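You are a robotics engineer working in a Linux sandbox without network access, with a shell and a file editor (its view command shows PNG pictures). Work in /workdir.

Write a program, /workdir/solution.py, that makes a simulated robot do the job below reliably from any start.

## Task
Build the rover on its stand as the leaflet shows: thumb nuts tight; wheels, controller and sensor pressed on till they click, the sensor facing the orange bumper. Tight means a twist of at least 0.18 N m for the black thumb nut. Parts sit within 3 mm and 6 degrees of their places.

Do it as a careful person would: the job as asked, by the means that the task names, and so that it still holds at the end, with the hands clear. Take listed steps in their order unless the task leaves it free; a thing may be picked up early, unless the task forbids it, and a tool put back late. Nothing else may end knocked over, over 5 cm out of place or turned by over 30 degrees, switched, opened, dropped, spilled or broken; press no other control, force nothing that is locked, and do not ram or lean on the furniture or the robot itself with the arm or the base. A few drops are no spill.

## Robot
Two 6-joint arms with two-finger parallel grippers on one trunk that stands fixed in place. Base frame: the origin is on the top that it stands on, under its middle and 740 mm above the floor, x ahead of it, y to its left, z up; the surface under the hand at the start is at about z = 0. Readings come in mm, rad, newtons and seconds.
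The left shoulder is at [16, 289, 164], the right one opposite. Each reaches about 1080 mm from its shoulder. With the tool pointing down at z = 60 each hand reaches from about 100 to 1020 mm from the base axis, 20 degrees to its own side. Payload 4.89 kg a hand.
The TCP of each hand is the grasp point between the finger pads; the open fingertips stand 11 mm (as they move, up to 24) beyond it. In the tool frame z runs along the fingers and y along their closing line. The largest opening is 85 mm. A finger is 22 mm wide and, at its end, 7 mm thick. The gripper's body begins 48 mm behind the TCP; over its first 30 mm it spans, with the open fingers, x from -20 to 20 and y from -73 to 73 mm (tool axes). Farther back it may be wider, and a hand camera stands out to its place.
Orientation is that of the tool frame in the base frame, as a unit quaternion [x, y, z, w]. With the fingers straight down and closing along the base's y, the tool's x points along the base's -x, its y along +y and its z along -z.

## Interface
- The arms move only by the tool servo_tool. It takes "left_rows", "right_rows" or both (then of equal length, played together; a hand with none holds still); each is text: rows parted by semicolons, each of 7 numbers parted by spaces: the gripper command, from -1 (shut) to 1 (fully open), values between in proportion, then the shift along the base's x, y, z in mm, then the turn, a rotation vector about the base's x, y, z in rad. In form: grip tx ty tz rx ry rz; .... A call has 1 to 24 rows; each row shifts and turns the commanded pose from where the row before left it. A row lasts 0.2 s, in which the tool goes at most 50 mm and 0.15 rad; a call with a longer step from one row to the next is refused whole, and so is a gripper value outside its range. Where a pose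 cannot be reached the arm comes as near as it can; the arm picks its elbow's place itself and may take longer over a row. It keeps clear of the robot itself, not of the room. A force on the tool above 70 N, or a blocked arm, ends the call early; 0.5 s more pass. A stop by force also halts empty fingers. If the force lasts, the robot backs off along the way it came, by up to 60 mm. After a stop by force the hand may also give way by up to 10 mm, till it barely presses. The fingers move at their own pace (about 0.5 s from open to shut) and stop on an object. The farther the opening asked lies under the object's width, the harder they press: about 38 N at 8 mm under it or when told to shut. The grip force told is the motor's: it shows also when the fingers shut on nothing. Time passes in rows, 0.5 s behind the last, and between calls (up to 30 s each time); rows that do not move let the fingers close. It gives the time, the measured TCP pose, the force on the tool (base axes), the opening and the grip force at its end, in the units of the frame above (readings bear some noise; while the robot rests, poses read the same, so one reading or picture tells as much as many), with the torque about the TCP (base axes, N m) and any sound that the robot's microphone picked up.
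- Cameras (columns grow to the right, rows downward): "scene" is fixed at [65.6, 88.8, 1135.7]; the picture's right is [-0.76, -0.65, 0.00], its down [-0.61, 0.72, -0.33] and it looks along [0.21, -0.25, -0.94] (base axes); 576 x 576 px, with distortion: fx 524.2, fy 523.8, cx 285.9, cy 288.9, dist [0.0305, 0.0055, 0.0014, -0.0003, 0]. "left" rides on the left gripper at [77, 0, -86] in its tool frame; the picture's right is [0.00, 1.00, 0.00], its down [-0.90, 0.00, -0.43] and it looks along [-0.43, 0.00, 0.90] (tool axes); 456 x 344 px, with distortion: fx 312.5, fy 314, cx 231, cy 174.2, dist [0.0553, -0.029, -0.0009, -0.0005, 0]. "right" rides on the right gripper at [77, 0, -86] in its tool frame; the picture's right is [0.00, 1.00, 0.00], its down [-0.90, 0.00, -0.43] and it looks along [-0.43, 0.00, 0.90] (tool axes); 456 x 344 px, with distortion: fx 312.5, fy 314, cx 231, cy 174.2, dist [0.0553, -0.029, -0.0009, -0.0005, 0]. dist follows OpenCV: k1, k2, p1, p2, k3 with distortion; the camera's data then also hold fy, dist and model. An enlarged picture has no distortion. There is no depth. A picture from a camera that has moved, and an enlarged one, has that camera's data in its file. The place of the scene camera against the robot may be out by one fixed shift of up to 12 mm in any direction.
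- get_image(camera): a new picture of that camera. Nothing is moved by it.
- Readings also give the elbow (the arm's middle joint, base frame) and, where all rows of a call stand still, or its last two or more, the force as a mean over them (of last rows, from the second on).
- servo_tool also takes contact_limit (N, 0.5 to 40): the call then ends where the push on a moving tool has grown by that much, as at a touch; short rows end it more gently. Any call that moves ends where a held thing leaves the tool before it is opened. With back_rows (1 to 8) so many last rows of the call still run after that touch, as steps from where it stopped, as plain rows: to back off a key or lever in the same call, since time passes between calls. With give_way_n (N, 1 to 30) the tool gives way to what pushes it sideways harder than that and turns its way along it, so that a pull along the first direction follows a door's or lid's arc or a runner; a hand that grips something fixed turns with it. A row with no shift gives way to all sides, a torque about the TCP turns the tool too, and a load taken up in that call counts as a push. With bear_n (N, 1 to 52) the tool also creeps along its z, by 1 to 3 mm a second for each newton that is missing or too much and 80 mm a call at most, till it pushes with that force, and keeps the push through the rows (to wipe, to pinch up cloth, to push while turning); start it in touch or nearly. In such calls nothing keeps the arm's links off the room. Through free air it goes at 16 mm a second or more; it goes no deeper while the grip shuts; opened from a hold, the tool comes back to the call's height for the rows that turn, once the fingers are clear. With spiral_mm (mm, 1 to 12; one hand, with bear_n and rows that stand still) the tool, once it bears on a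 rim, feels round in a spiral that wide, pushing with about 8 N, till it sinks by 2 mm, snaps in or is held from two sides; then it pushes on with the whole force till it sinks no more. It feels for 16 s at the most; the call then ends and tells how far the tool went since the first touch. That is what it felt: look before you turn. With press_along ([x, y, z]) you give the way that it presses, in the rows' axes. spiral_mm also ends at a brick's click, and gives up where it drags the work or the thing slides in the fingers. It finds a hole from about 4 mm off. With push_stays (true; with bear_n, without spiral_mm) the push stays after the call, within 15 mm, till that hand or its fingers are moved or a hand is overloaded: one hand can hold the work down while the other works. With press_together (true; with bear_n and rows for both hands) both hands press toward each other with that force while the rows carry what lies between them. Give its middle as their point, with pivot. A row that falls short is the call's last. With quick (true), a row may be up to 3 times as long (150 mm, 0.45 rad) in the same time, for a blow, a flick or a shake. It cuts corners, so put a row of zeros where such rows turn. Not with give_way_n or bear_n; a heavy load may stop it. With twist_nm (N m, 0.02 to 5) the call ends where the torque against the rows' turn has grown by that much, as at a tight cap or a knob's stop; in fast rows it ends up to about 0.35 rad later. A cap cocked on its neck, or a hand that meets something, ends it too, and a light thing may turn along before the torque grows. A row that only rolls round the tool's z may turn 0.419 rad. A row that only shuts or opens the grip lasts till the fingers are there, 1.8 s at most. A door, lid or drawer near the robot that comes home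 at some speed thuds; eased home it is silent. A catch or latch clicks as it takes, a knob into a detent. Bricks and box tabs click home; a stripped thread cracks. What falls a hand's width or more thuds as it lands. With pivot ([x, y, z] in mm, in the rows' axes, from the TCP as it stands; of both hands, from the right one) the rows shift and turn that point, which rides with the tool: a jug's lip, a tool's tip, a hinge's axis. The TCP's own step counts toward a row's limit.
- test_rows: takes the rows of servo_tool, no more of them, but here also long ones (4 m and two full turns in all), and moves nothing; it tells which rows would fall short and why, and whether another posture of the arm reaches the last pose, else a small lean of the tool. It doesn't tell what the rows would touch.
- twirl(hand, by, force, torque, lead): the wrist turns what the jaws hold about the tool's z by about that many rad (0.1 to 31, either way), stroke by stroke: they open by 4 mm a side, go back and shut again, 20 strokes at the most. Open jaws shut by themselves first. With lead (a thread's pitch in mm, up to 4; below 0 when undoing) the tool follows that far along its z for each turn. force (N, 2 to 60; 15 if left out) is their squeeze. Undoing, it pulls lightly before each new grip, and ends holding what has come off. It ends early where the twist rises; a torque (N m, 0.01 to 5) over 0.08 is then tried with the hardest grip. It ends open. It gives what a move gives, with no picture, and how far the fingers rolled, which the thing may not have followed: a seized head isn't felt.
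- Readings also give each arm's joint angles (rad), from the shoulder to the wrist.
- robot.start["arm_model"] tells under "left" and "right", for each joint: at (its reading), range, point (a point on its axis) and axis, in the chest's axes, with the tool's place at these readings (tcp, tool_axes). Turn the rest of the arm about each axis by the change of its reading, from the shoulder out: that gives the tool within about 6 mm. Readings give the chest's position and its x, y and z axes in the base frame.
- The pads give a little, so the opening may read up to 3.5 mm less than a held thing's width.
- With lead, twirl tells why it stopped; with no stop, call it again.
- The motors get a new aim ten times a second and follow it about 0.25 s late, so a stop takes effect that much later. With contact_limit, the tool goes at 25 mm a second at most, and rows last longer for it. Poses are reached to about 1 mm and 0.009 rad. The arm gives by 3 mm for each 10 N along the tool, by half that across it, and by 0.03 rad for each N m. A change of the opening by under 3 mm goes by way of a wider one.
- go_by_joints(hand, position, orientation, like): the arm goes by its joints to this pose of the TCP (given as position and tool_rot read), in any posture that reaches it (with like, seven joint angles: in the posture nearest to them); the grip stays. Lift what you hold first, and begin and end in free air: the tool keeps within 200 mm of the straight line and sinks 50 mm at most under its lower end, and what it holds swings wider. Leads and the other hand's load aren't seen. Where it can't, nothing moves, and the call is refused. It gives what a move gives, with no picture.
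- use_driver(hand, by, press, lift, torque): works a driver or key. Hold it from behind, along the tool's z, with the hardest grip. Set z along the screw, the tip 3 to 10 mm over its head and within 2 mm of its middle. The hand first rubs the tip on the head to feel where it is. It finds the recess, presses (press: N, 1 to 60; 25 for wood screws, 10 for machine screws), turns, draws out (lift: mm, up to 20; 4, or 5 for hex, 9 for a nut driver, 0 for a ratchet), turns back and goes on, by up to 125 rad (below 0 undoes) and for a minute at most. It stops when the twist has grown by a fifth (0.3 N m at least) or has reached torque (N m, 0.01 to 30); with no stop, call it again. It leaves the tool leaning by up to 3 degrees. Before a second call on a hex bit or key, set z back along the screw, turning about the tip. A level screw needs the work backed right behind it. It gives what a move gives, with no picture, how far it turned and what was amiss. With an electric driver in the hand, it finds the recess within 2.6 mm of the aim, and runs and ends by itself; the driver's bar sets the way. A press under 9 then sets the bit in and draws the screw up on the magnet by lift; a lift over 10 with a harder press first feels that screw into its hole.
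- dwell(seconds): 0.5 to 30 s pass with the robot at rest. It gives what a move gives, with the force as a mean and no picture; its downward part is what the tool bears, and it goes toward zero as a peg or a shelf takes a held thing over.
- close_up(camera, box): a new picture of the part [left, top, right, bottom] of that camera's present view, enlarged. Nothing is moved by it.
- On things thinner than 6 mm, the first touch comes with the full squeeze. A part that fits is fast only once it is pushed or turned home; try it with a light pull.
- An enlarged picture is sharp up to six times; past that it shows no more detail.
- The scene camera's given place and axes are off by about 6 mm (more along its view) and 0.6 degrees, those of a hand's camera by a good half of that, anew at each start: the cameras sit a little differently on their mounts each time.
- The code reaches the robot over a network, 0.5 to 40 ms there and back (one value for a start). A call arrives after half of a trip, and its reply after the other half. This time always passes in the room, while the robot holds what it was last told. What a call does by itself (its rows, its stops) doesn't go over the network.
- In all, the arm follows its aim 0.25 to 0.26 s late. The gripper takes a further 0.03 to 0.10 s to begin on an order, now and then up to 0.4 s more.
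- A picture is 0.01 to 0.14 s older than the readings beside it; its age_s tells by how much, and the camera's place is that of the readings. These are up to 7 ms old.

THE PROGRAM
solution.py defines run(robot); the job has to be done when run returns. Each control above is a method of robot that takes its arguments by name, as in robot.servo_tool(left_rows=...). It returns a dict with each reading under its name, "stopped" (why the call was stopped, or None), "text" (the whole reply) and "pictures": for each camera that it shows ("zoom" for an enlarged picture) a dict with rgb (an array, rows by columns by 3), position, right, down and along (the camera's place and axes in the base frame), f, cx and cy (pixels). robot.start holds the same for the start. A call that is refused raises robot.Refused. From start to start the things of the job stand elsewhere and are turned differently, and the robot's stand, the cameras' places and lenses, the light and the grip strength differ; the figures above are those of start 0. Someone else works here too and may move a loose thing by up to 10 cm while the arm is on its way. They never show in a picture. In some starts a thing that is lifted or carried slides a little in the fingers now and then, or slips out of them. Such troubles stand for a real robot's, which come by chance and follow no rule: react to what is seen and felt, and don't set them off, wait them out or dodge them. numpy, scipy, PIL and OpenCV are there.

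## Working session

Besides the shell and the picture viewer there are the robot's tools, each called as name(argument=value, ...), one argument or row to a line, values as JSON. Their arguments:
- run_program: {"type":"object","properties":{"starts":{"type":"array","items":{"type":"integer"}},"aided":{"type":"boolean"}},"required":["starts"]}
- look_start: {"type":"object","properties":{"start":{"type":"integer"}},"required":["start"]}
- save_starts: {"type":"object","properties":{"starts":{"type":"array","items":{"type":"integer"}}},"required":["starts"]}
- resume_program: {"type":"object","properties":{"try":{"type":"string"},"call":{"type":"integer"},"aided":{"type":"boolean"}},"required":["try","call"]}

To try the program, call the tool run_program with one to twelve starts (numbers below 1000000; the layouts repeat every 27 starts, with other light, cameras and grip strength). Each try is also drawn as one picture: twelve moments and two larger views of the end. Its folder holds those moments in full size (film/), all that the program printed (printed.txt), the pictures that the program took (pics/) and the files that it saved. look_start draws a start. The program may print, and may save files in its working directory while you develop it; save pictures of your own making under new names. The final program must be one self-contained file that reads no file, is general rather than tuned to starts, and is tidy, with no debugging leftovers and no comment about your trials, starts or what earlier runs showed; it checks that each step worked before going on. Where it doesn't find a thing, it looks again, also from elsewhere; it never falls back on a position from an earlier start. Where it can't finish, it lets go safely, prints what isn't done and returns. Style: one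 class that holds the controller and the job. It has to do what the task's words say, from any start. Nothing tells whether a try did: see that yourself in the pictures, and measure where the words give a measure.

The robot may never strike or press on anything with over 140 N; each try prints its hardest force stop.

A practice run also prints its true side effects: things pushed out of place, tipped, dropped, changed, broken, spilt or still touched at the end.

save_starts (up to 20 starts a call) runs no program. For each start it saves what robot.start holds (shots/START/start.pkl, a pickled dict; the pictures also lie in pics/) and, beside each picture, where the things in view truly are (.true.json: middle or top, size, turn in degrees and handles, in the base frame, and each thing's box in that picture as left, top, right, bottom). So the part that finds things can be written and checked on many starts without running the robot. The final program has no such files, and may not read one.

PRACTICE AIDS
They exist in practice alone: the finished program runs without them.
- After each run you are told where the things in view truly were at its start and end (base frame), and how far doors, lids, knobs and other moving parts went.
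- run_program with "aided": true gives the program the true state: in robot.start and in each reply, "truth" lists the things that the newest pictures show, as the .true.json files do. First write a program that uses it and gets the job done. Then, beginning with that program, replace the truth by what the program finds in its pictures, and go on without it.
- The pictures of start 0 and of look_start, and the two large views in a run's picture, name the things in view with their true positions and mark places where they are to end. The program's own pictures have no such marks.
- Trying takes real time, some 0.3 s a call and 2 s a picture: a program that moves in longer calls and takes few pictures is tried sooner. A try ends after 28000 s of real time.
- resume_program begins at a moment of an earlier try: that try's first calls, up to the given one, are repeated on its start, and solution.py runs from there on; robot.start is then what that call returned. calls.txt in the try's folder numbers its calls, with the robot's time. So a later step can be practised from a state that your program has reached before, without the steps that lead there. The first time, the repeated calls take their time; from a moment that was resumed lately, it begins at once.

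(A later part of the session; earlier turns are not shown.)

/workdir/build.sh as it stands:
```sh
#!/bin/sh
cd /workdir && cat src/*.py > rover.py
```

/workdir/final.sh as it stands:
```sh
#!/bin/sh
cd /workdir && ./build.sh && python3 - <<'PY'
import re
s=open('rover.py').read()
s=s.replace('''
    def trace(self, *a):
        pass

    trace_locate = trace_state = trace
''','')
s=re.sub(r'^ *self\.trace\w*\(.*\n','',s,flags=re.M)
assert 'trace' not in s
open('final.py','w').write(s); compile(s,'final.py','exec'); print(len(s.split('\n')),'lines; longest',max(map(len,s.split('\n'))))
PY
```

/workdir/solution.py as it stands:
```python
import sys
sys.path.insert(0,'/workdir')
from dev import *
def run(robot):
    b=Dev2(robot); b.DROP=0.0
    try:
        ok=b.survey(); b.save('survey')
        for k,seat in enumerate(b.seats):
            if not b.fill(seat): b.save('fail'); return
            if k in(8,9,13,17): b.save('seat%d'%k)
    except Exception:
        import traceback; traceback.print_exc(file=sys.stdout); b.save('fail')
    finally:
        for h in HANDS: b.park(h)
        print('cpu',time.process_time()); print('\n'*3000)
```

```bash
cd /workdir && sed -n 1,330p src/d_ctrl.py
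```

```text
# ---------------------------------------------------------------- the robot and the job

CELL = 5.0
GROUND = np.concatenate([pixel_grid(np.arange(-150, 800, CELL), np.arange(-750, 750, CELL)),
                         np.zeros((300, 190, 1))], -1)
# How far ahead and to the side parts are looked for, and how far the hands may go.
WORK_AREA = (620.0, 560.0)
HAND_LIMITS = (640.0, 660.0)
# A shelf overhangs the bench: farther ahead than this, the wrist stays below this height.
SHELF_AHEAD, SHELF_HEIGHT = 530.0, 560.0
# Where the left hand waits, and where its upper arm then stands; the right one waits opposite.
PARKING, PARKED_UPPER_ARM = (500.0, 590.0, 340.0), (138.0, 312.0)
CLUTTER_HEIGHT = 280.0
LOOSE_HEIGHT = 62.0
BIN_HEIGHT = 80.0
FULL_FRAME = (0, 0, 456, 344)
# How well a part must be seen to count as surely known; a mounted one ranks above all that is seen.
SURE, MOUNTED = 0.74, 2.0
LOOK_BACK = 85.0
NEIGHBOURHOOD = 120.0
# The places of the left hand's camera for a look over the table, and the tool's pitch there.
LOOKOUTS = [(240, 90, 28), (420, 100, 18), (400, 390, 18), (240, 300, 32), (170, 160, 42)]
# The point on the chassis that the camera looks at, its distance, and the tool's yaw and pitch.
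CALIBRATION_VIEWS = [(0, 0, 270, 50, 10), (30, -80, 250, 0, 0), (20, 90, 260, 0, 30), (-60, 0, 230, -70, 25),
                     (70, 0, 240, -90, -20), (0, 0, 260, -135, 5), (0, 0, 300, -60, 15), (0, 0, 330, 20, -15),
                     (0, 0, 250, -110, 30)]


def cells(points):
    """The index of the ground cells under the points."""
    index = np.round((points[..., :2] - GROUND[0, 0, :2]) / CELL).astype(int)
    return index[..., 1].clip(0, GROUND.shape[0] - 1), index[..., 0].clip(0, GROUND.shape[1] - 1)


def cheapest_path(cost, start, end):
    """Closely spaced points on a smooth path over the ground that keeps a map of costs low."""
    cost = cost[::2, ::2]
    ids = np.arange(cost.size).reshape(cost.shape)
    pairs = ((ids[:, :-1], ids[:, 1:], 1), (ids[:-1], ids[1:], 1),
             (ids[:-1, :-1], ids[1:, 1:], 1.41), (ids[1:, :-1], ids[:-1, 1:], 1.41))
    a, b = (np.concatenate([pair[k].ravel() for pair in pairs]) for k in (0, 1))
    lengths = np.concatenate([np.full(pair[0].size, pair[2]) for pair in pairs])
    graph = sparse.coo_matrix((lengths * (cost.flat[a] + cost.flat[b]), (a, b)), (cost.size, cost.size))
    first, last = (ids[tuple(index // 2 for index in cells(point))] for point in (start, end))
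    onward = dijkstra(graph, directed=False, indices=last, return_predecessors=True)[1]
    nodes = [first]
    while nodes[-1] != last:
        nodes.append(onward[nodes[-1]])
    corners = np.array([start, *GROUND[::2, ::2].reshape(-1, 3)[nodes[1:-1]], end]) * (1, 1, 0)
    smooth = ndimage.gaussian_filter1d(np.pad(corners, ((8, 8), (0, 0)), "reflect", reflect_type="odd"), 2, axis=0)
    return resample(smooth[8:-8], np.arange(len(corners)), max(40, len(corners)))


def resample(values, marks, count):
    """The rows of values at count places that are evenly spaced along their rising marks."""
    places = np.linspace(marks[0], marks[-1], count)
    return np.column_stack([np.interp(places, marks, column) for column in values.T])


class RoverBuilder:
    """Controls both arms and does the job."""

    def __init__(self, robot):
        self.robot = robot
        self.reading = robot.start
        self.bases = {hand: np.array(robot.start["arm_model"][hand]["point"][0]) * (1, 1, 0) for hand in HANDS}
        self.aim = {hand: self.read_pose(hand) for hand in HANDS}
        self.opening = {hand: OPEN for hand in HANDS}
        self.adrift = set(HANDS)
        self.parked = set()
        self.correction = {hand: np.eye(4) for hand in HANDS}
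        self.mat_colours = {hand: [] for hand in HANDS}
        self.chassis = None
        self.chassis_by_hand = {}
        self.parts = []
        self.lost = []
        self.racks = []
        self.held = None
        self.sounds = []
        self.failed_grips = []
        self.laid = []
        self.ground_seen = np.zeros(GROUND.shape[:2], bool)
        self.ground_free = np.zeros(GROUND.shape[:2], bool)
        self.clutter = np.full(GROUND.shape[:2], -np.inf)
        self.skyline = np.full(GROUND.shape[:2], 130 + JOINT_RADIUS)
        self.seats = leaflet()

    # ------------------------------------------------------------ moving

    def read_pose(self, hand):
        turn = Rotation.from_quat(self.reading[f"{hand}_tool_rot"]).as_rotvec()
        return pose(self.reading[f"{hand}_position"], np.degrees(turn))

    def rows(self, hand, poses, start):
        grip = np.clip(self.opening[hand] / (OPEN / 2) - 1, -1, 1)
        steps = [np.r_[grip, b[:3, 3] - a[:3, 3], np.radians(turn_between(a, b))]
                 for a, b in zip([start] + poses, poses)]
        return {f"{hand}_rows": ";".join(" ".join(f"{value:.5f}" for value in step) for step in steps)}

    def take(self, reading):
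        self.reading = reading
        self.sounds += re.findall(r"heard: (.*)", reading["text"])

    def lose_track(self, hand):
        """Notes that the commanded pose is no longer known exactly; the next picture will tell it."""
        self.aim[hand] = self.read_pose(hand)
        self.adrift.add(hand)

    def follow(self, hand, poses, **options):
        """Moves the tool through closely spaced poses; tells whether it got to the last one.

        An arm that falls short goes back a little, so that it does not stay wedged against the robot.
        """
        self.parked.discard(hand)
        for first in range(0, len(poses), 24):
            start, batch = self.aim[hand], poses[first:first + 24]
            self.take(self.robot.servo_tool(**self.rows(hand, batch, start), **options))
            self.aim[hand], now = batch[-1], self.read_pose(hand)
            short = re.search(r"out of reach.*?row (\d+)", self.reading["text"])
            if self.reading["stopped"] or length((now - batch[-1])[:3, 3]) > (6 if short else 15):
                if short and not self.reading["stopped"]:
                    back = self.line(hand, now, ([start, start] + batch)[int(short[1]) - 1], 45)
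                    self.take(self.robot.servo_tool(**self.rows(hand, back[:24], now)))
                self.lose_track(hand)
                return False
        return True

    def arm_bearing(self, hand, tools):
        """The direction of the arm's plane, and the wrist's place as seen from the arm's base."""
        wrist = (tools[..., :3, 3] - WRIST_LENGTH * tools[..., :3, 2] - self.bases[hand]) * (1, 1, 0)
        offset = HANDS[hand] * np.arcsin(WRIST_OFFSET / np.maximum(length(wrist), WRIST_OFFSET))
        return np.degrees(np.arctan2(wrist[..., 1], wrist[..., 0]) + offset), wrist

    def roll(self, hand, tools):
        """About how far the arm's last joint is turned in these tool poses."""
        x, z = tools[..., :3, 0], tools[..., :3, 2]
        upright = -(x + x[..., 2:] / np.maximum(1 - z[..., 2:], 1e-6) * z)
        return wrap(np.degrees(np.arctan2(upright[..., 1], upright[..., 0])) - self.arm_bearing(hand, tools)[0])

    def blend(self, hand, start, end, stations, step):
        """Poses through stations (x, y, z and the share of the turn that is done), a row apart each.

        The tool turns the way that the arm's last joint allows.
        """
        (lean0, roll0), (lean1, roll1) = ((swing(-Z, tool[:3, 2]), self.roll(hand, tool)) for tool in (start, end))

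        def poses_at(places):
            tools = np.tile(np.eye(4), (len(places), 1, 1))
            leans = Rotation.from_rotvec(np.radians(lean0 + places[:, 3:] * (lean1 - lean0)))
            tools[:, :3, 3], tools[:, :3, :3] = places[:, :3], leans.as_matrix()
            yaws = roll0 + places[:, 3] * (roll1 - roll0) + self.arm_bearing(hand, tools @ DOWN)[0]
            turns = leans * Rotation.from_rotvec(np.outer(np.radians(yaws), Z))
            tools[:, :3, :3] = turns.as_matrix()
            return tools @ DOWN, np.degrees((turns[1:] * turns[:-1].inv()).magnitude())

        fine = resample(stations, np.arange(len(stations)), 8 * len(stations) + 50)
        effort = np.maximum(length(np.diff(fine[:, :3], axis=0)) / step, poses_at(fine)[1] / 7.8) + 1e-9
        return list(poses_at(resample(fine, np.r_[0, effort.cumsum()], int(effort.sum() + 2)))[0][1:])

    def line(self, hand, start, end, step=30.0):
        return self.blend(hand, start, end, np.array([[*start[:3, 3], 0], [*end[:3, 3], 1]]), step)

    def move(self, hand, end, step=30.0, **options):
        return self.follow(hand, self.line(hand, self.aim[hand], end, step), **options)

    def set_fingers(self, hand, opening):
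        self.opening[hand] = opening
        self.follow(hand, [self.aim[hand]])
        return self.reading[f"{hand}_opening"]

    def rest(self, seconds=0.5):
        self.take(self.robot.dwell(seconds=seconds))

    def forearm(self, hand, tools):
        """Where the forearm ends in these tool poses, and the direction from there to the wrist's joints."""
        bearing, side = np.radians(self.arm_bearing(hand, tools)[0]), HANDS[hand]
        inward = side * np.stack([np.sin(bearing), -np.cos(bearing), 0 * bearing], -1)
        wrist = tools[..., :3, 3] - WRIST_LENGTH * tools[..., :3, 2]
        return wrist + side * WRIST_LINK * unit(np.cross(tools[..., :3, 2], inward)) - WRIST_OFFSET * inward, inward

    def arm_dip(self, hand, tools):
        """How far the forearm and the wrist's joints come too low over the things on the table."""
        end, inward = self.forearm(hand, tools)
        joints = [end + share * WRIST_OFFSET * inward for share in (0, 0.5, 1)]
        joints.append(end + 90 * unit(self.bases[hand] + 450 * Z - end))
        return reduce(np.maximum, (self.skyline[cells(joint)] - joint[..., 2] for joint in joints))

    def headroom(self, hand, tools):
        """About how far the arm stays from folding up and from its own shoulder, the mast and the parked arm."""
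        forearm_end, inward = self.forearm(hand, tools)
        foot, shoulder = self.bases[hand], self.bases[hand] + SHOULDER_HEIGHT * Z
        other = np.array(PARKED_UPPER_ARM) * (1, -HANDS[hand])
        margins = [length(forearm_end - shoulder) - 160, 790 - length(forearm_end - shoulder),
                   from_segment(0 * Z, foot, forearm_end * (1, 1, 0)) - 160, length(forearm_end[..., :2] - other) - 160]
        for point, radius in HAND_BALLS:
            centre = tools[..., :3, :3] @ point + tools[..., :3, 3]
            margins += [from_segment(centre, shoulder, shoulder + WRIST_OFFSET * inward) - radius - 103,
                        from_segment(centre, foot, shoulder) - radius - 103,
                        length(centre[..., :2] - other) - radius - 103, length(centre[..., :2]) - radius - 60]
        return np.min(margins, 0)

    def strain(self, hand, tools):
        """A cost for how awkward tool poses are for an arm."""
        roll, room, dip = self.roll(hand, tools), self.headroom(hand, tools), self.arm_dip(hand, tools)
        lean = np.degrees(np.arccos(np.clip(-tools[..., 2, 2], -1, 1)))
        crossing = np.maximum(0, -HANDS[hand] * tools[..., 1, 3] - 130) / 40
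        cramp = np.maximum(0, 15 - room) / 5 + np.maximum(0, -room) / 3 + np.maximum(0, dip + 20) / 5
        cost = 0.04 * lean + (roll / 200) ** 2 + cramp + crossing
        wrist = tools[..., :3, 3] - WRIST_LENGTH * tools[..., :3, 2]
        outside = (np.maximum(abs(wrist), abs(tools[..., :3, 3]))[..., :2] > HAND_LIMITS).any(-1)
        outside |= (wrist[..., 0] > SHELF_AHEAD) & (wrist[..., 2] > SHELF_HEIGHT)
        return np.where((abs(roll) > 165) | (room < -35) | (dip > 0) | (lean > 62) | outside, np.inf, cost)

    def intrusion(self, points):
        """How deep points reach into the space over large things that are not part of the kit."""
        return (self.clutter[cells(points[points[:, 2] < CLUTTER_HEIGHT])]).max(initial=0)

    def route(self, hand, start, end, load=None, direct=True):
        """Poses that lead from start to end, over the parts and round the clutter.

        load holds points, in the tool's frame, of what the hand carries. A load goes slowly and
        low. Unless it is direct, the route keeps to bare mat where it can.
        """
        empty = load is None
        tops = self.heights(0.0 if not empty else LOOSE_HEIGHT if self.chassis is not None else 130.0)
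        size = 0 if empty else length(load[:, :2]).max()
        awkward = (np.maximum(0, 310 - length(GROUND - self.bases[hand])) / 12
                   + np.maximum(0, 220 - length(GROUND)) / 12 + np.maximum(0, GROUND[..., 0] - SHELF_AHEAD) / 20
                   + np.maximum(0, self.clutter + max(size, 90) + 15) / 15 * (min(start[2, 3], end[2, 3]) < 300))
        upright = np.tile(DOWN, GROUND.shape[:2] + (1, 1))
        upright[..., :3, 3] = GROUND + 150 * Z
        awkward += np.clip(20 - self.headroom(hand, upright), 0, 80) / 10
        if not direct:
            awkward += ndimage.maximum_filter(tops, int(2 * (size + 15) / CELL)) / 14
        path = cheapest_path(1 + awkward, start[:3, 3], end[:3, 3])
        freedom = np.cumsum(1 / (0.3 + awkward[cells(path)]) ** 2)
        share = (freedom - freedom[0]) / (freedom[-1] - freedom[0])
        path[:, 2] = np.linspace(start[2, 3], end[2, 3], len(path)) if empty else 0
        points = hand_points(OPEN if empty else round(self.opening[hand] + 12))[::3]
        points = points if empty else np.r_[points, load[::2]]
        tops = ndimage.maximum_filter(tops, 7) + 11
        turns = [start] + self.blend(hand, start, end, np.c_[path, share], 8)
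        lifts = [max(0, (tops[cells(spots)] - spots[:, 2]).max()) for spots in (carry(tool, points) for tool in turns)]
        lifts = np.maximum(lifts, self.arm_dip(hand, np.array(turns)))
        places = np.array([tool[:3, 3] for tool in turns])
        nearest = length(path[:, None, :2] - places[None, :, :2])
        heights = (places[:, 2] + lifts - np.maximum(nearest - 8, 0))[:, 1:].max(1)
        path[:, 2] = np.maximum(path[:, 2], heights)
        stations = np.r_[[[*start[:3, 3], 0]], np.c_[path, share], [[*end[:3, 3], 1]]]
        return self.blend(hand, start, end, stations, 38 if empty else 22)

    def reachable(self, hand, poses):
        """Asks the robot whether the arm gets through the poses, from where it stands now."""
        picks = np.unique(np.linspace(0, len(poses) - 1, 24).round().astype(int))
        try:
            reply = self.robot.test_rows(**self.rows(hand, [poses[k] for k in picks], self.aim[hand]))
        except self.robot.Refused:
            return False
        return "fall short" not in reply["text"]

    def make_way(self, hand):
        """Parks the other arm."""
        for other in set(HANDS) - self.parked - {hand}:
            self.park(other)

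    def park(self, hand):
        self.opening[hand] = OPEN
        if self.travel(hand, pointing(30 * HANDS[hand], 0, np.array(PARKING) * (1, HANDS[hand], 1))):
            self.parked.add(hand)

    def travel(self, hand, end):
        return self.follow(hand, self.route(hand, self.aim[hand], end))

    def visit(self, hand, end):
        """Takes the empty hand to a pose for a look, if it can get there."""
        self.make_way(hand)
        poses = self.route(hand, self.aim[hand], end)
        if not self.reachable(hand, poses):
            return False
        self.opening[hand] = OPEN
        return self.follow(hand, poses + [end] * 2)

    # ------------------------------------------------------------ looking

    def kit(self, least=0.0, without=None):
        """The solids of the chassis and of the parts on the table that were seen at least that well."""
        parts = [part for part in self.parts if part.quality >= least and part is not without and part is not self.held]
        solids = [solid for part in parts for solid in placed(SHAPES[part.kind], self.pose_of(part))]
        return solids + placed(CHASSIS + STAND, self.chassis)

    def bulk(self, least=0.0, without=None):
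        """The larger solids and the labels of the kit."""
        return [solid for solid in self.kit(least, without) if np.median(solid.half) > 10 or solid.half.min() > 1.6]

    def solids(self, without=None):
        """Everything known on the table."""
        return self.kit(without=without) + self.racks

    def heights(self, least):
        """A map of how high the known things stand."""
        tops = np.full(GROUND.shape[:2], least)
        if self.chassis is not None:
            spots = skin(self.solids(), 5)
            np.maximum.at(tops, cells(spots), spots[:, 2])
        return tops

    def map_skyline(self):
        """Notes how high the middle of an arm's joint has to stay over each place."""
        offsets = np.arange(-JOINT_RADIUS, JOINT_RADIUS + 1, CELL)
        squares = JOINT_RADIUS ** 2 - offsets ** 2 - offsets[:, None] ** 2
        tops = np.maximum(self.heights(10.0), BIN_HEIGHT * (self.clutter > 0))
        self.skyline = ndimage.grey_dilation(tops, footprint=squares >= 0, structure=np.sqrt(squares.clip(0)))

    def pose_of(self, part):
        return part.pose if part.seat is None else self.chassis @ part.seat.where

    def picture(self, hand, points=None, margin=12.0):
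        """A picture by the hand's camera, enlarged round the given points; None if they are out of view."""
        frame = FULL_FRAME
        if points is not None:
            whole = View(hand, None, self.aim[hand] @ CAMERA_MOUNT, 313.0, 231.0, 174.0, None, None)
            pixels = project(whole, points).clip(0, FULL_FRAME[2:])
            low, high = pixels.min(0), pixels.max(0)
            if (high - low).min() < 2:
                return None
            border = margin * whole.f / length(points.mean(0) - whole.camera[:3, 3]) + 4
            half = np.minimum(max(((high - low) / 2 + border) / (4, 3)).clip(10) * np.array([4, 3]), (228, 172))
            middle = ((low + high) / 2).clip(half, FULL_FRAME[2:] - half)
            frame = np.r_[middle - half, middle + half]
```

```bash
cd /workdir && sed -n 330,630p src/d_ctrl.py
```

```text
            frame = np.r_[middle - half, middle + half]
        shot = self.robot.close_up(camera=hand, box=[int(value) for value in frame])["pictures"]["zoom"]
        camera = np.eye(4)
        camera[:3, :3] = Rotation.from_matrix(np.array([shot["right"], shot["down"], shot["along"]]).T).as_matrix()
        camera[:3, 3] = shot["position"]
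        tool = camera @ inverse(CAMERA_MOUNT)
        if hand in self.adrift:
            self.aim[hand] = tool
            self.adrift.discard(hand)
        rgb = np.asarray(shot["rgb"], np.float32)
        red, green, blue = rgb.reshape(-1, 3).T
        mat = (green > 1.04 * red) & (green < 1.6 * red) & (green > 1.06 * blue) & (green > 40)
        if points is None and (mat.mean() > 0.25 or not self.mat_colours[hand]):
            self.mat_colours[hand].append(np.median(rgb.reshape(-1, 3)[mat], 0) if mat.any() else MAT_COLOUR)
        rgb = rgb * (MAT_COLOUR / np.median(self.mat_colours[hand], 0)).astype(np.float32)
        blockers = placed(fingers(self.reading[f"{hand}_opening"]), tool)
        return View(hand, rgb, camera @ self.correction[hand], shot["f"], shot["cx"] - 0.5, shot["cy"] - 0.5,
                    tool, blockers)

    def true_pose(self, hand):
        """The tool's pose as the camera's data give it, which is finer than the reading."""
        return self.picture(hand, carry(self.aim[hand], [(-9, -9, 20), (9, 9, 20)])).tool

    def among_things(self, view, without=None):
        """The view with all that is known to stand in the way."""
        return view._replace(blockers=view.blockers + self.bulk(SURE, without))

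    def find_chassis(self, view):
        """The chassis' pose in a view, or None."""
        postures = [pose(PLATE_HEIGHT * Z, yaw * Z) for yaw in range(0, 360, 10)]
        for pixel in spot_marks(view, "chassis", cover(view, view.blockers))[:4]:
            guess = best_matches(view, "chassis", pixel, postures, 130)[0].pose
            fit = fit_pose([view], CHASSIS, guess, (10, 10, 5, 0.2, 0.2, 5), (10, 7, 4, 2, 1.5))
            if fit.agreement > 0.55 and fit.shown > 0.5:
                return fit.pose
        return None

    def calibrate(self, hand):
        """Looks at the chassis from several sides to learn the true place of the hand's camera."""
        side, views, guesses = HANDS[hand], [], []
        for x, y, reach, yaw, pitch in CALIBRATION_VIEWS:
            target = carry(self.chassis, (x, y * side, 0))
            if len(views) < 6 and self.visit(hand, aimed(target, reach, side * yaw, pitch)):
                self.rest()
                view = self.picture(hand)
                pixel = project(view, self.chassis[:3, 3])
                guess = match(view, "chassis", pixel, [shifted(self.chassis, -self.chassis[:3, 3] * (1, 1, 0))], 20)
                fits = [fit_pose([view], CHASSIS, start, (6, 6, 6, 0.5, 0.5, 2), reaches)
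                        for start in (guess[0].pose, self.chassis) for reaches in ((6, 4, 2, 1.2), (3, 3, 2, 1.2))]
                fit = max(fits, key=lambda each: each.agreement)
                if fit.agreement > 0.65:
                    views.append(view)
                    guesses.append(fit.pose)
        if len(views) < 4:
            return False
        correction, self.chassis, misfit = fit_camera(views, guesses)
        self.chassis_by_hand[hand] = self.chassis
        self.correction[hand] = self.correction[hand] @ correction
        return misfit < 0.3

    def postures(self, kind, ups, floor):
        """The poses in which a part may lie at the origin; a wheel may stand in a rack."""
        return [resting(kind, up, yaw, floor + (6 if kind == "wheel" and abs(up[2]) < 0.1 else 0))
                for up in ups for yaw in ((0,) if KINDS[kind].round and abs(up[2]) > 0.99 else range(0, 360, 15))]

    def identify(self, view, kind, pixel, ups, floor=0.0):
        """Fits a part that lies flat near a pixel."""
        size, fits = max(4.0, KINDS[kind].radius / 6), [Fit(None)]
        postures = self.postures(kind, ups, floor)
        for _, share, guess in best_matches(view, kind, pixel, postures, max(8, 0.9 * KINDS[kind].radius))[:3]:
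            if share > 0.1:
                fits.append(fit_pose([view], SHAPES[kind], guess, (5, 5, 0.3, 0.3, 0.3, 10), (size, size, 2.5, 1.5, 1)))
        return max(fits, key=quality)

    def missing(self, kind, least=0.0):
        """How many parts of a kind have not been seen at least that well."""
        return KINDS[kind].count - sum(part.kind == kind and part.quality >= least for part in self.parts)

    def scan(self, hand):
        """Looks for parts that lie as usual and are not yet surely known, from where the hand stands."""
        whole = self.picture(hand)
        for kind in (kind for kind in list(KINDS)[1:] if self.missing(kind, SURE)):
            hidden = cover(whole, whole.blockers + self.bulk(SURE))
            for pixel in spot_marks(whole, kind, hidden)[:14]:
                fit = self.identify(self.among_things(whole), kind, pixel, KINDS[kind].ups)
                if quality(fit) < 0.4 or self.occupied(kind, fit.pose, self.bulk(SURE)):
                    continue
                close = self.picture(hand, carry(fit.pose, SKINS[kind]))
                if close is not None:
                    close = self.among_things(close)
                    fit = self.identify(close, kind, project(close, fit.pose[:3, 3]), KINDS[kind].ups)
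                    if fit.pose is not None:
                        self.add_part(kind, likeliest([close], kind, fit))
                if not self.missing(kind, SURE):
                    break
        return whole

    def suspects(self, view, kind):
        """Yields the points at which a view shows a kind's paints where nothing known has them.

        With each comes the height of what lies under it.
        """
        paints = set(KINDS[kind].marks) | ({"plate", None} if "black" in KINDS[kind].marks else set())
        known = [solid for solid in self.kit() if solid.paint in paints and solid.half.max() > 3]
        eye, middle = view.camera[:3, 3], resting(kind, KINDS[kind].ups[0])[2, 3]
        for pixel in spot_marks(view, kind, cover(view, view.blockers + known))[:20]:
            way = rays(view, [pixel])
            floor = eye[2] + way[0, 2] * depths(self.bulk(), eye, way).min()
            floor = floor if floor > PLATE_HEIGHT - 3 else 0.0
            point = on_level(view, pixel, floor + middle)
            near_mat = ndimage.maximum_filter(self.ground_free, 21)[cells(point)] or floor > 0
            in_reach = point[0] > -110 and (abs(point[:2]) < WORK_AREA).all() and way[0, 2] < 0
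            if (near_mat and in_reach and self.clutter[cells(point)] < 0
                    and min(length((point - base)[:2]) for base in [0 * Z, *self.bases.values()]) > 75):
                yield point, floor

    def weigh(self, hand, kind, point, floor):
        """Rates a suspect by one enlarged picture; gives the rating and where its middle seems to be."""
        view = self.picture(hand, point + length(SKINS[kind]).max() * np.array(ALL_AXES), 25)
        if view is None:
            return 0.0, point
        fit = self.identify(self.among_things(view), kind, project(view, point), STABLE_UPS[kind], floor)
        newly_there = floor > 0 or self.ground_free[cells(point)]
        return quality(fit) + 0.25 * newly_there, fit.pose[:3, 3] if quality(fit) > 0.45 else point

    def look_round(self, point, reach):
        """Yields the hand each time that its camera looks at a point from another side."""
        sides = [(hand, yaw, pitch, aimed(point, reach, yaw, pitch))
                 for hand in HANDS for yaw in range(0, 360, 30) for pitch in (-15, 0, 25, 50)]
        costs = np.array([self.strain(hand, tool) + self.intrusion(carry(tool, hand_points(OPEN))) / 2
                          + 0.01 * length(turn_between(self.aim[hand], tool)) + 2 * (hand in self.parked)
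                          + self.in_shadow(tool, point) - 0.02 * abs(pitch) for hand, _, pitch, tool in sides])
        looks = np.array([(tool @ CAMERA_MOUNT)[:3, 2] for *_, tool in sides])
        for _ in range(10):
            best = costs.argmin()
            if costs[best] > 40:
                return
            hand, tool = sides[best][0], sides[best][3]
            costs += 6 * (looks @ looks[best] > np.cos(np.radians(24)))
            costs[best] = np.inf
            if self.visit(hand, tool):
                costs += [0 if other == hand else 3 for other, *_ in sides]
                yield hand

    def in_shadow(self, tool, point):
        """A cost for known things that hide a point from the camera."""
        eye = carry(tool, CAMERA_MOUNT[:3, 3])
        sight = point + 8 * np.array(ALL_AXES) - eye
        return 8 * (depths(self.bulk(), eye, unit(sight)).min(0) < length(sight) - 12).mean()

    def examine(self, kind, point):
        """Looks closely at a point from three sides for a part in any pose."""
        views, size = [], length(SKINS[kind]).max()
        for hand in self.look_round(point, 190 + size):
            self.rest()
            view = self.picture(hand, point + size * np.array(ALL_AXES), 26)
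            views += [self.among_things(view)] if view else []
            if len(views) == 3:
                break
        fit = self.best_supported(views, kind, locate(views, kind, point)) if len(views) > 1 else None
        if fit:
            self.trace_locate(views, kind, fit)
            self.add_part(kind, fit._replace(pose=levelled(kind, fit.pose)))

    def best_supported(self, views, kind, fits):
        """The likeliest of the fits in which the part could really lie, or None."""
        if not self.supported(kind, fits[0].pose):
            fits = fits + lookalikes(views, kind, fits[0])
        fits = sorted((fit for fit in fits if self.supported(kind, fit.pose)), key=lambda fit: -fit.support)
        if not fits:
            return None
        fit = likeliest(views, kind, fits[0])
        return fit if self.supported(kind, fit.pose) else fits[0]

    def supported(self, kind, where):
        """Whether a part in this pose would rest on the mat, in a rack or on something known, and not in it."""
        points = carry(where, skin(SHAPES[kind], 2))
        lowest = points[:, 2].min()
        cores = [solid._replace(frame=shifted(solid.frame, -Z), half=np.maximum(solid.half - 2, 0.6))
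                 for solid in self.bulk(MOUNTED) if not solid.round and np.median(solid.half) > 10]
        if lowest < -2.5 or distance_to(points, cores) < 0:
            return False
        return lowest < (12 if kind == "wheel" else 2.5) or distance_to(points, self.solids()) < 2.5

    def search(self, kind, near=None):
        """Looks for one more part of a kind, round a point first and then everywhere; tells whether one is found."""
        def stations():
            if near is not None:
                yield from islice(self.look_round(near * (1, 1, 0) + 20 * Z, 330), 3)
            for hand in sorted(HANDS, key=lambda name: name in self.parked):
                yield from (hand for tool in self.lookouts(hand) if self.visit(hand, tool))
            yield from islice(self.look_round(self.chassis[:3, 3], 300), 6)

        def fresh(point):
            return all(length((point - other)[:2]) > 18 for other in tried)

        def found_among(rated):
            for _, point in sorted(rated, key=lambda each: -each[0]):
                if fresh(point):
                    tried.append(point)
                    self.examine(kind, point)
                    if self.missing(kind, SURE) < unsure:
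                        return True
            return False

        tried, doubtful, missing, unsure = [], [], self.missing(kind), self.missing(kind, SURE)
        for hand in stations():
            leads = [lead for lead in self.suspects(self.picture(hand), kind) if fresh(lead[0])]
            if near is not None:
                leads.sort(key=lambda lead: length((lead[0] - near)[:2]))
            rated = [self.weigh(hand, kind, *lead) for lead in leads[:5]]
            doubtful += rated
            if found_among([each for each in rated if each[0] > 0.75]):
                return True
        doubtful = sorted((each for each in doubtful if fresh(each[1])), key=lambda each: -each[0])
        return found_among(doubtful[:8]) or self.missing(kind) < missing

    def find_lost(self):
        """Looks for the parts that have fallen or were moved."""
        while self.lost:
            kind, near = self.lost.pop(0)
            if self.missing(kind):
                self.search(kind, near)

    @staticmethod
    def occupied(kind, where, solids):
        """Whether a part in this pose would lie inside one of the solids."""
        return distance_to(carry(where, 0.6 * SKINS[kind][::4]), solids) < -1.0

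    def add_part(self, kind, fit):
        """Takes a find in, unless something that is better known takes up its place."""
        part = SimpleNamespace(kind=kind, pose=fit.pose, quality=quality(fit), seat=None)
        in_seat = any(self.begun(part, seat) for seat in self.seats if seat.kind == kind and seat.part is None)
        rivals = [other for other in self.parts
                  if other.seat is None and self.occupied(kind, fit.pose, placed(SHAPES[other.kind], other.pose))]
        if (part.quality < 0.55 or (self.occupied(kind, fit.pose, self.bulk(MOUNTED)) and not in_seat)
                or any(part.quality < min(SURE, other.quality) for other in rivals)):
            return
        for other in rivals:
            self.forget(other)
            if other.quality >= SURE:
                self.lost.append((other.kind, other.pose[:3, 3]))
        self.parts.append(part)
        if self.missing(kind) < 0:
            self.forget(min(self.loose(kind), key=lambda each: each.quality))
        if kind == "wheel" and 31 < fit.pose[2, 3] < 37 and abs(fit.pose[2, 2]) < 0.2:
            self.racks += placed(RACK, axes(unit(fit.pose[:3, 2] * (1, 1, 0)), Z, fit.pose[:3, 3] * (1, 1, 0)))

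    def forget(self, part):
        self.parts = [other for other in self.parts if other is not part]

    def map_ground(self, view):
        """Notes where the bare mat or the kit's wood shows."""
        pixels, tone = project(view, GROUND), tones(cv2.blur(view.rgb, (3, 3)))
        shown = sample(cover(view, view.blockers), pixels) < 0.01
        self.ground_seen |= shown
        self.ground_free |= shown & (sample(np.maximum(likeness(tone, "mat"), likeness(tone, "wood")), pixels) > 0.6)

    def map_clutter(self):
        """Takes the large areas in which neither the mat nor a known thing was seen for clutter."""
        known = np.zeros_like(self.ground_seen)
        known[cells(skin(self.solids(), 4))] = True
        other = self.ground_seen & ~self.ground_free & ~ndimage.binary_dilation(known, iterations=2)
        other = ndimage.binary_opening(ndimage.binary_closing(other, np.ones((4, 4))), np.ones((10, 10)))
        other = ndimage.binary_closing(other, np.ones((15, 15)))
        other |= ~self.ground_seen & (GROUND[..., 0] > 500)
        self.clutter = CELL * (ndimage.distance_transform_edt(other) - ndimage.distance_transform_edt(~other))

    def lookouts(self, hand):
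        """The tool poses from which a hand's camera takes in its half of the table."""
        return [shifted(tool, np.array([x, y * HANDS[hand], 440]) - carry(tool, CAMERA_MOUNT[:3, 3]))
                for x, y, pitch in LOOKOUTS for tool in [pointing(0, pitch)]]

    def survey(self):
        """Finds the chassis, calibrates both cameras on it and finds the parts."""
        for hand in HANDS:
            self.move(hand, shifted(self.aim[hand], min(0, PARKING[0] - self.aim[hand][0, 3]) * X))
            self.move(hand, shifted(self.aim[hand], max(0, PARKING[2] - self.aim[hand][2, 3]) * Z))
        for hand in HANDS:
            for tool in self.lookouts(hand):
                if self.chassis is None and self.visit(hand, tool):
                    self.chassis = self.find_chassis(self.picture(hand))
            if self.chassis is None or not (self.calibrate(hand) or self.calibrate(hand)):
                return False
            for tool in self.lookouts(hand):
                if self.visit(hand, tool):
                    self.map_ground(self.scan(hand))
            self.map_clutter()
        unsure = [part for part in self.parts if part.quality < SURE]
        self.parts = [part for part in self.parts if part.quality >= SURE]
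        for part in unsure:
            self.examine(part.kind, part.pose[:3, 3])
        for kind in list(KINDS)[1:]:
            while self.missing(kind, SURE) and self.search(kind):
                pass
        self.map_clutter()
        for part in self.parts:
            self.ground_free |= length((GROUND - part.pose[:3, 3])[..., :2]) < length(SKINS[part.kind]).max() + 10
        return True
```

```bash
cd /workdir && sed -n 140,300p src/e_job.py
```

```text
        targets = list(zip(lying, costs + to_go))
        return (self.first_reachable(self.plans(part, grasps(kind), targets, -Z))
                or self.first_reachable(self.plans(part, grasps(kind, spare=True), targets, -Z)))

    def off_upright(self, kind, up):
        """How far a part with this axis pointing up has to be tipped to go into the next seat of its kind."""
        seat = next(seat for seat in self.seats if seat.kind == kind and seat.part is None)
        return angle(1, max(up @ target[2, :3] for target in same_poses(kind, seat.where)))

    def loose(self, kind):
        return [part for part in self.parts if part.kind == kind and part.seat is None]

    def begun(self, part, seat):
        """If a loose part stands in line with the seat and has entered it: its gap, and its pose when home."""
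        way = self.chassis[:3, :3] @ seat.way
        homes = same_poses(seat.kind, self.chassis @ seat.where)
        home = min(homes, key=lambda each: length(turn_between(each, part.pose)))
        if KINDS[seat.kind].round:
            home = without_spin(home, part.pose)
        offset = (home - part.pose)[:3, 3]
        in_line = length(np.cross(offset, way)) < 2.5 and length(turn_between(home, part.pose)) < 5
        return (offset @ way, home) if in_line and offset @ way < seat.entry + 2 else None

    def plan_mounting(self, seat, parts):
        """A plan that takes one of the parts straight to the seat, or None."""
        targets = [(target, 0.0) for target in same_poses(seat.kind, self.chassis @ seat.where)]
        holds = [hold for hold in grasps(seat.kind) if seat.kind != "nut" or hold.tool[2, 2] < -0.999]
        way = self.chassis[:3, :3] @ seat.way
        for part in parts:
            if self.begun(part, seat):
                plan = self.first_reachable(self.plans(part, holds, [(self.begun(part, seat)[1], 0.0)], way))
                if plan:
                    plan.begun = True
                return plan
        options = [next(self.plans(part, holds, targets, way), None) for part in parts]
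        for option in sorted(filter(None, options), key=lambda plan: plan.cost):
            plan = self.first_reachable(self.plans(option.part, holds, targets, way))
            if plan:
                return plan
        return None

    def plan_clearing(self, parts, away_from=()):
        """A plan that lays one of the parts down in the open, or None. A nut on its thread stays there."""
        for part in parts:
            threaded = part.kind == "nut" and any(self.begun(part, seat) for seat in self.seats if seat.kind == "nut")
            plan = None if threaded else self.plan_regrasp(part, away_from)
            if plan:
                return plan
        return None

    def neighbours(self, parts):
        """The other loose parts that lie close to these, the nearest first."""
        def nearness(other):
            return min(length(other.pose[:3, 3] - part.pose[:3, 3]) for part in parts)

        return sorted((other for other in self.parts if other.seat is None and 0 < nearness(other) < NEIGHBOURHOOD),
                      key=nearness)

    def in_the_way(self, seat):
        """The loose parts that lie on the chassis, or that would hinder the seat's wheel."""
        where, way = self.chassis @ seat.where, self.chassis[:3, :3] @ seat.way
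        space = [solid for out in (0, 12) if seat.kind == "wheel"
                 for solid in placed(SHAPES[seat.kind], shifted(where, -out * way))]
        return [part for part in self.parts if part.seat is None and (
            part.pose[2, 3] > PLATE_HEIGHT and length(part.pose[:2, 3] - self.chassis[:2, 3]) < 125
            or any(distance_to(carry(part.pose, SKINS[part.kind]) + rise * Z, space) < 7.9 for rise in (0, 15, 30)))]

    # ------------------------------------------------------------ handling parts

    def sight(self, hand, part):
        """Measures a loose part anew; tells whether it still lies about where it did."""
        view = self.picture(hand, carry(part.pose, SKINS[part.kind]))
        if view is None:
            return False
        view = self.among_things(view, part)
        fit = max((fit_pose([view], SHAPES[part.kind], part.pose, (4, 4, 0.1, 0.1, 0.1, 4), reaches)
                   for reaches in ((5, 3, 1.5, 0.8), (2, 1.5, 0.8))), key=quality)
        if KINDS[part.kind].round:
            fit = fit._replace(pose=without_spin(fit.pose, part.pose))
        fit = likeliest([view], part.kind, fit)
        self.trace("sight", view, part.kind, fit, part.pose)
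        if fit.agreement < 0.62 or fit.shown < 0.25:
            return False
        part.pose = fit.pose
        return True

    def lose(self, hand, part, near):
        """Gives a part up as lost, takes the hand out of the way and looks for the part again."""
        print(f"A {part.kind} is not where it should be; looking for it.")
        self.held = None
        self.forget(part)
        self.lost.append((part.kind, near))
        self.move(hand, shifted(self.aim[hand], 50 * Z), 15)
        self.find_lost()

    def dropped(self, plan):
        """Whether the part has left the fingers."""
        return (abs(self.reading[f"{plan.hand}_opening"] - plan.width + 1) > 3
                or "left the tool" in str(self.reading["stopped"]))

    def holds(self, plan):
        """Whether the hand still holds the part; if not, the part is looked for."""
        if self.dropped(plan):
            self.lose(plan.hand, plan.part, carry(self.aim[plan.hand], plan.grip[:3, 3]))
            return False
        return True

    def pick(self, plan):
        """Grips the plan's part; tells whether the hand then holds it."""
        hand, part, planned = plan.hand, plan.part, plan.part.pose
        self.opening[hand] = OPEN
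        if not self.travel(hand, backed(planned @ plan.hold, LOOK_BACK)):
            self.failed_grips.append((hand, planned @ plan.hold))
            return False
        self.rest()
        if not self.sight(hand, part):
            self.failed_grips.append((hand, planned @ plan.hold))
            self.lose(hand, part, planned[:3, 3])
            return False
        tool = part.pose @ plan.hold
        cost, self.opening[hand] = self.crowding(tool, plan.width, self.solids(without=part), (14, 6))
        if cost == np.inf or length(turn_between(planned, part.pose)) > 10:
            self.opening[hand] = OPEN
            return False
        near, opening = backed(tool, 45), self.opening[hand]
        gripped = (self.follow(hand, self.line(hand, self.aim[hand], near, 15) + [near])
                   and self.move(hand, tool, 5, contact_limit=8))
        if gripped:
            tool = self.settle(hand, tool, tool[:3, 2], 1.2)
            self.set_fingers(hand, max(plan.width - 12, 0))
            gripped = not self.dropped(plan)
        if not gripped:
            self.failed_grips.append((hand, tool))
            self.set_fingers(hand, opening)
            self.withdraw(hand, 50)
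            self.lose(hand, part, part.pose[:3, 3])
            if self.missing(part.kind):
                self.add_part(part.kind, Fit(part.pose, 0.6, 1.0))
            return False
        grip = inverse(tool) @ part.pose
        plan.grip = shifted(grip, (inverse(plan.hold) - grip)[1, 3] * Y)
        self.held = part
        return plan.begun or self.lift(plan, tool)

    def lift(self, plan, tool):
        """Gently frees a gripped part from where it lies; tells whether the hand then holds it."""
        hand, shift = plan.hand, self.way_out(plan, tool)
        for step in ([3 * Z, shift] if shift.any() else []) + [10 * Z]:
            self.move(hand, shifted(self.aim[hand], step), 4, contact_limit=6)
        return self.holds(plan)

    def withdraw(self, hand, by):
        self.move(hand, backed(self.aim[hand], by), 15)

    def release(self, plan):
        self.set_fingers(plan.hand, plan.release)
        self.held = None
        self.withdraw(plan.hand, 70)

    def settle(self, hand, goal, way, tolerance):
        """Nudges the tool till it truly stands on the line along way through the goal; gives its pose."""
```

```bash
cd /workdir && ./final.sh && cp final.py solution.py && python3 -m pyflakes solution.py 2>&1 | head; md5sum solution.py
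```

```text
1982 lines; longest 120
python3.13: No module named pyflakes
0a972d004fbf889425ea95984223d2ca  solution.py
```

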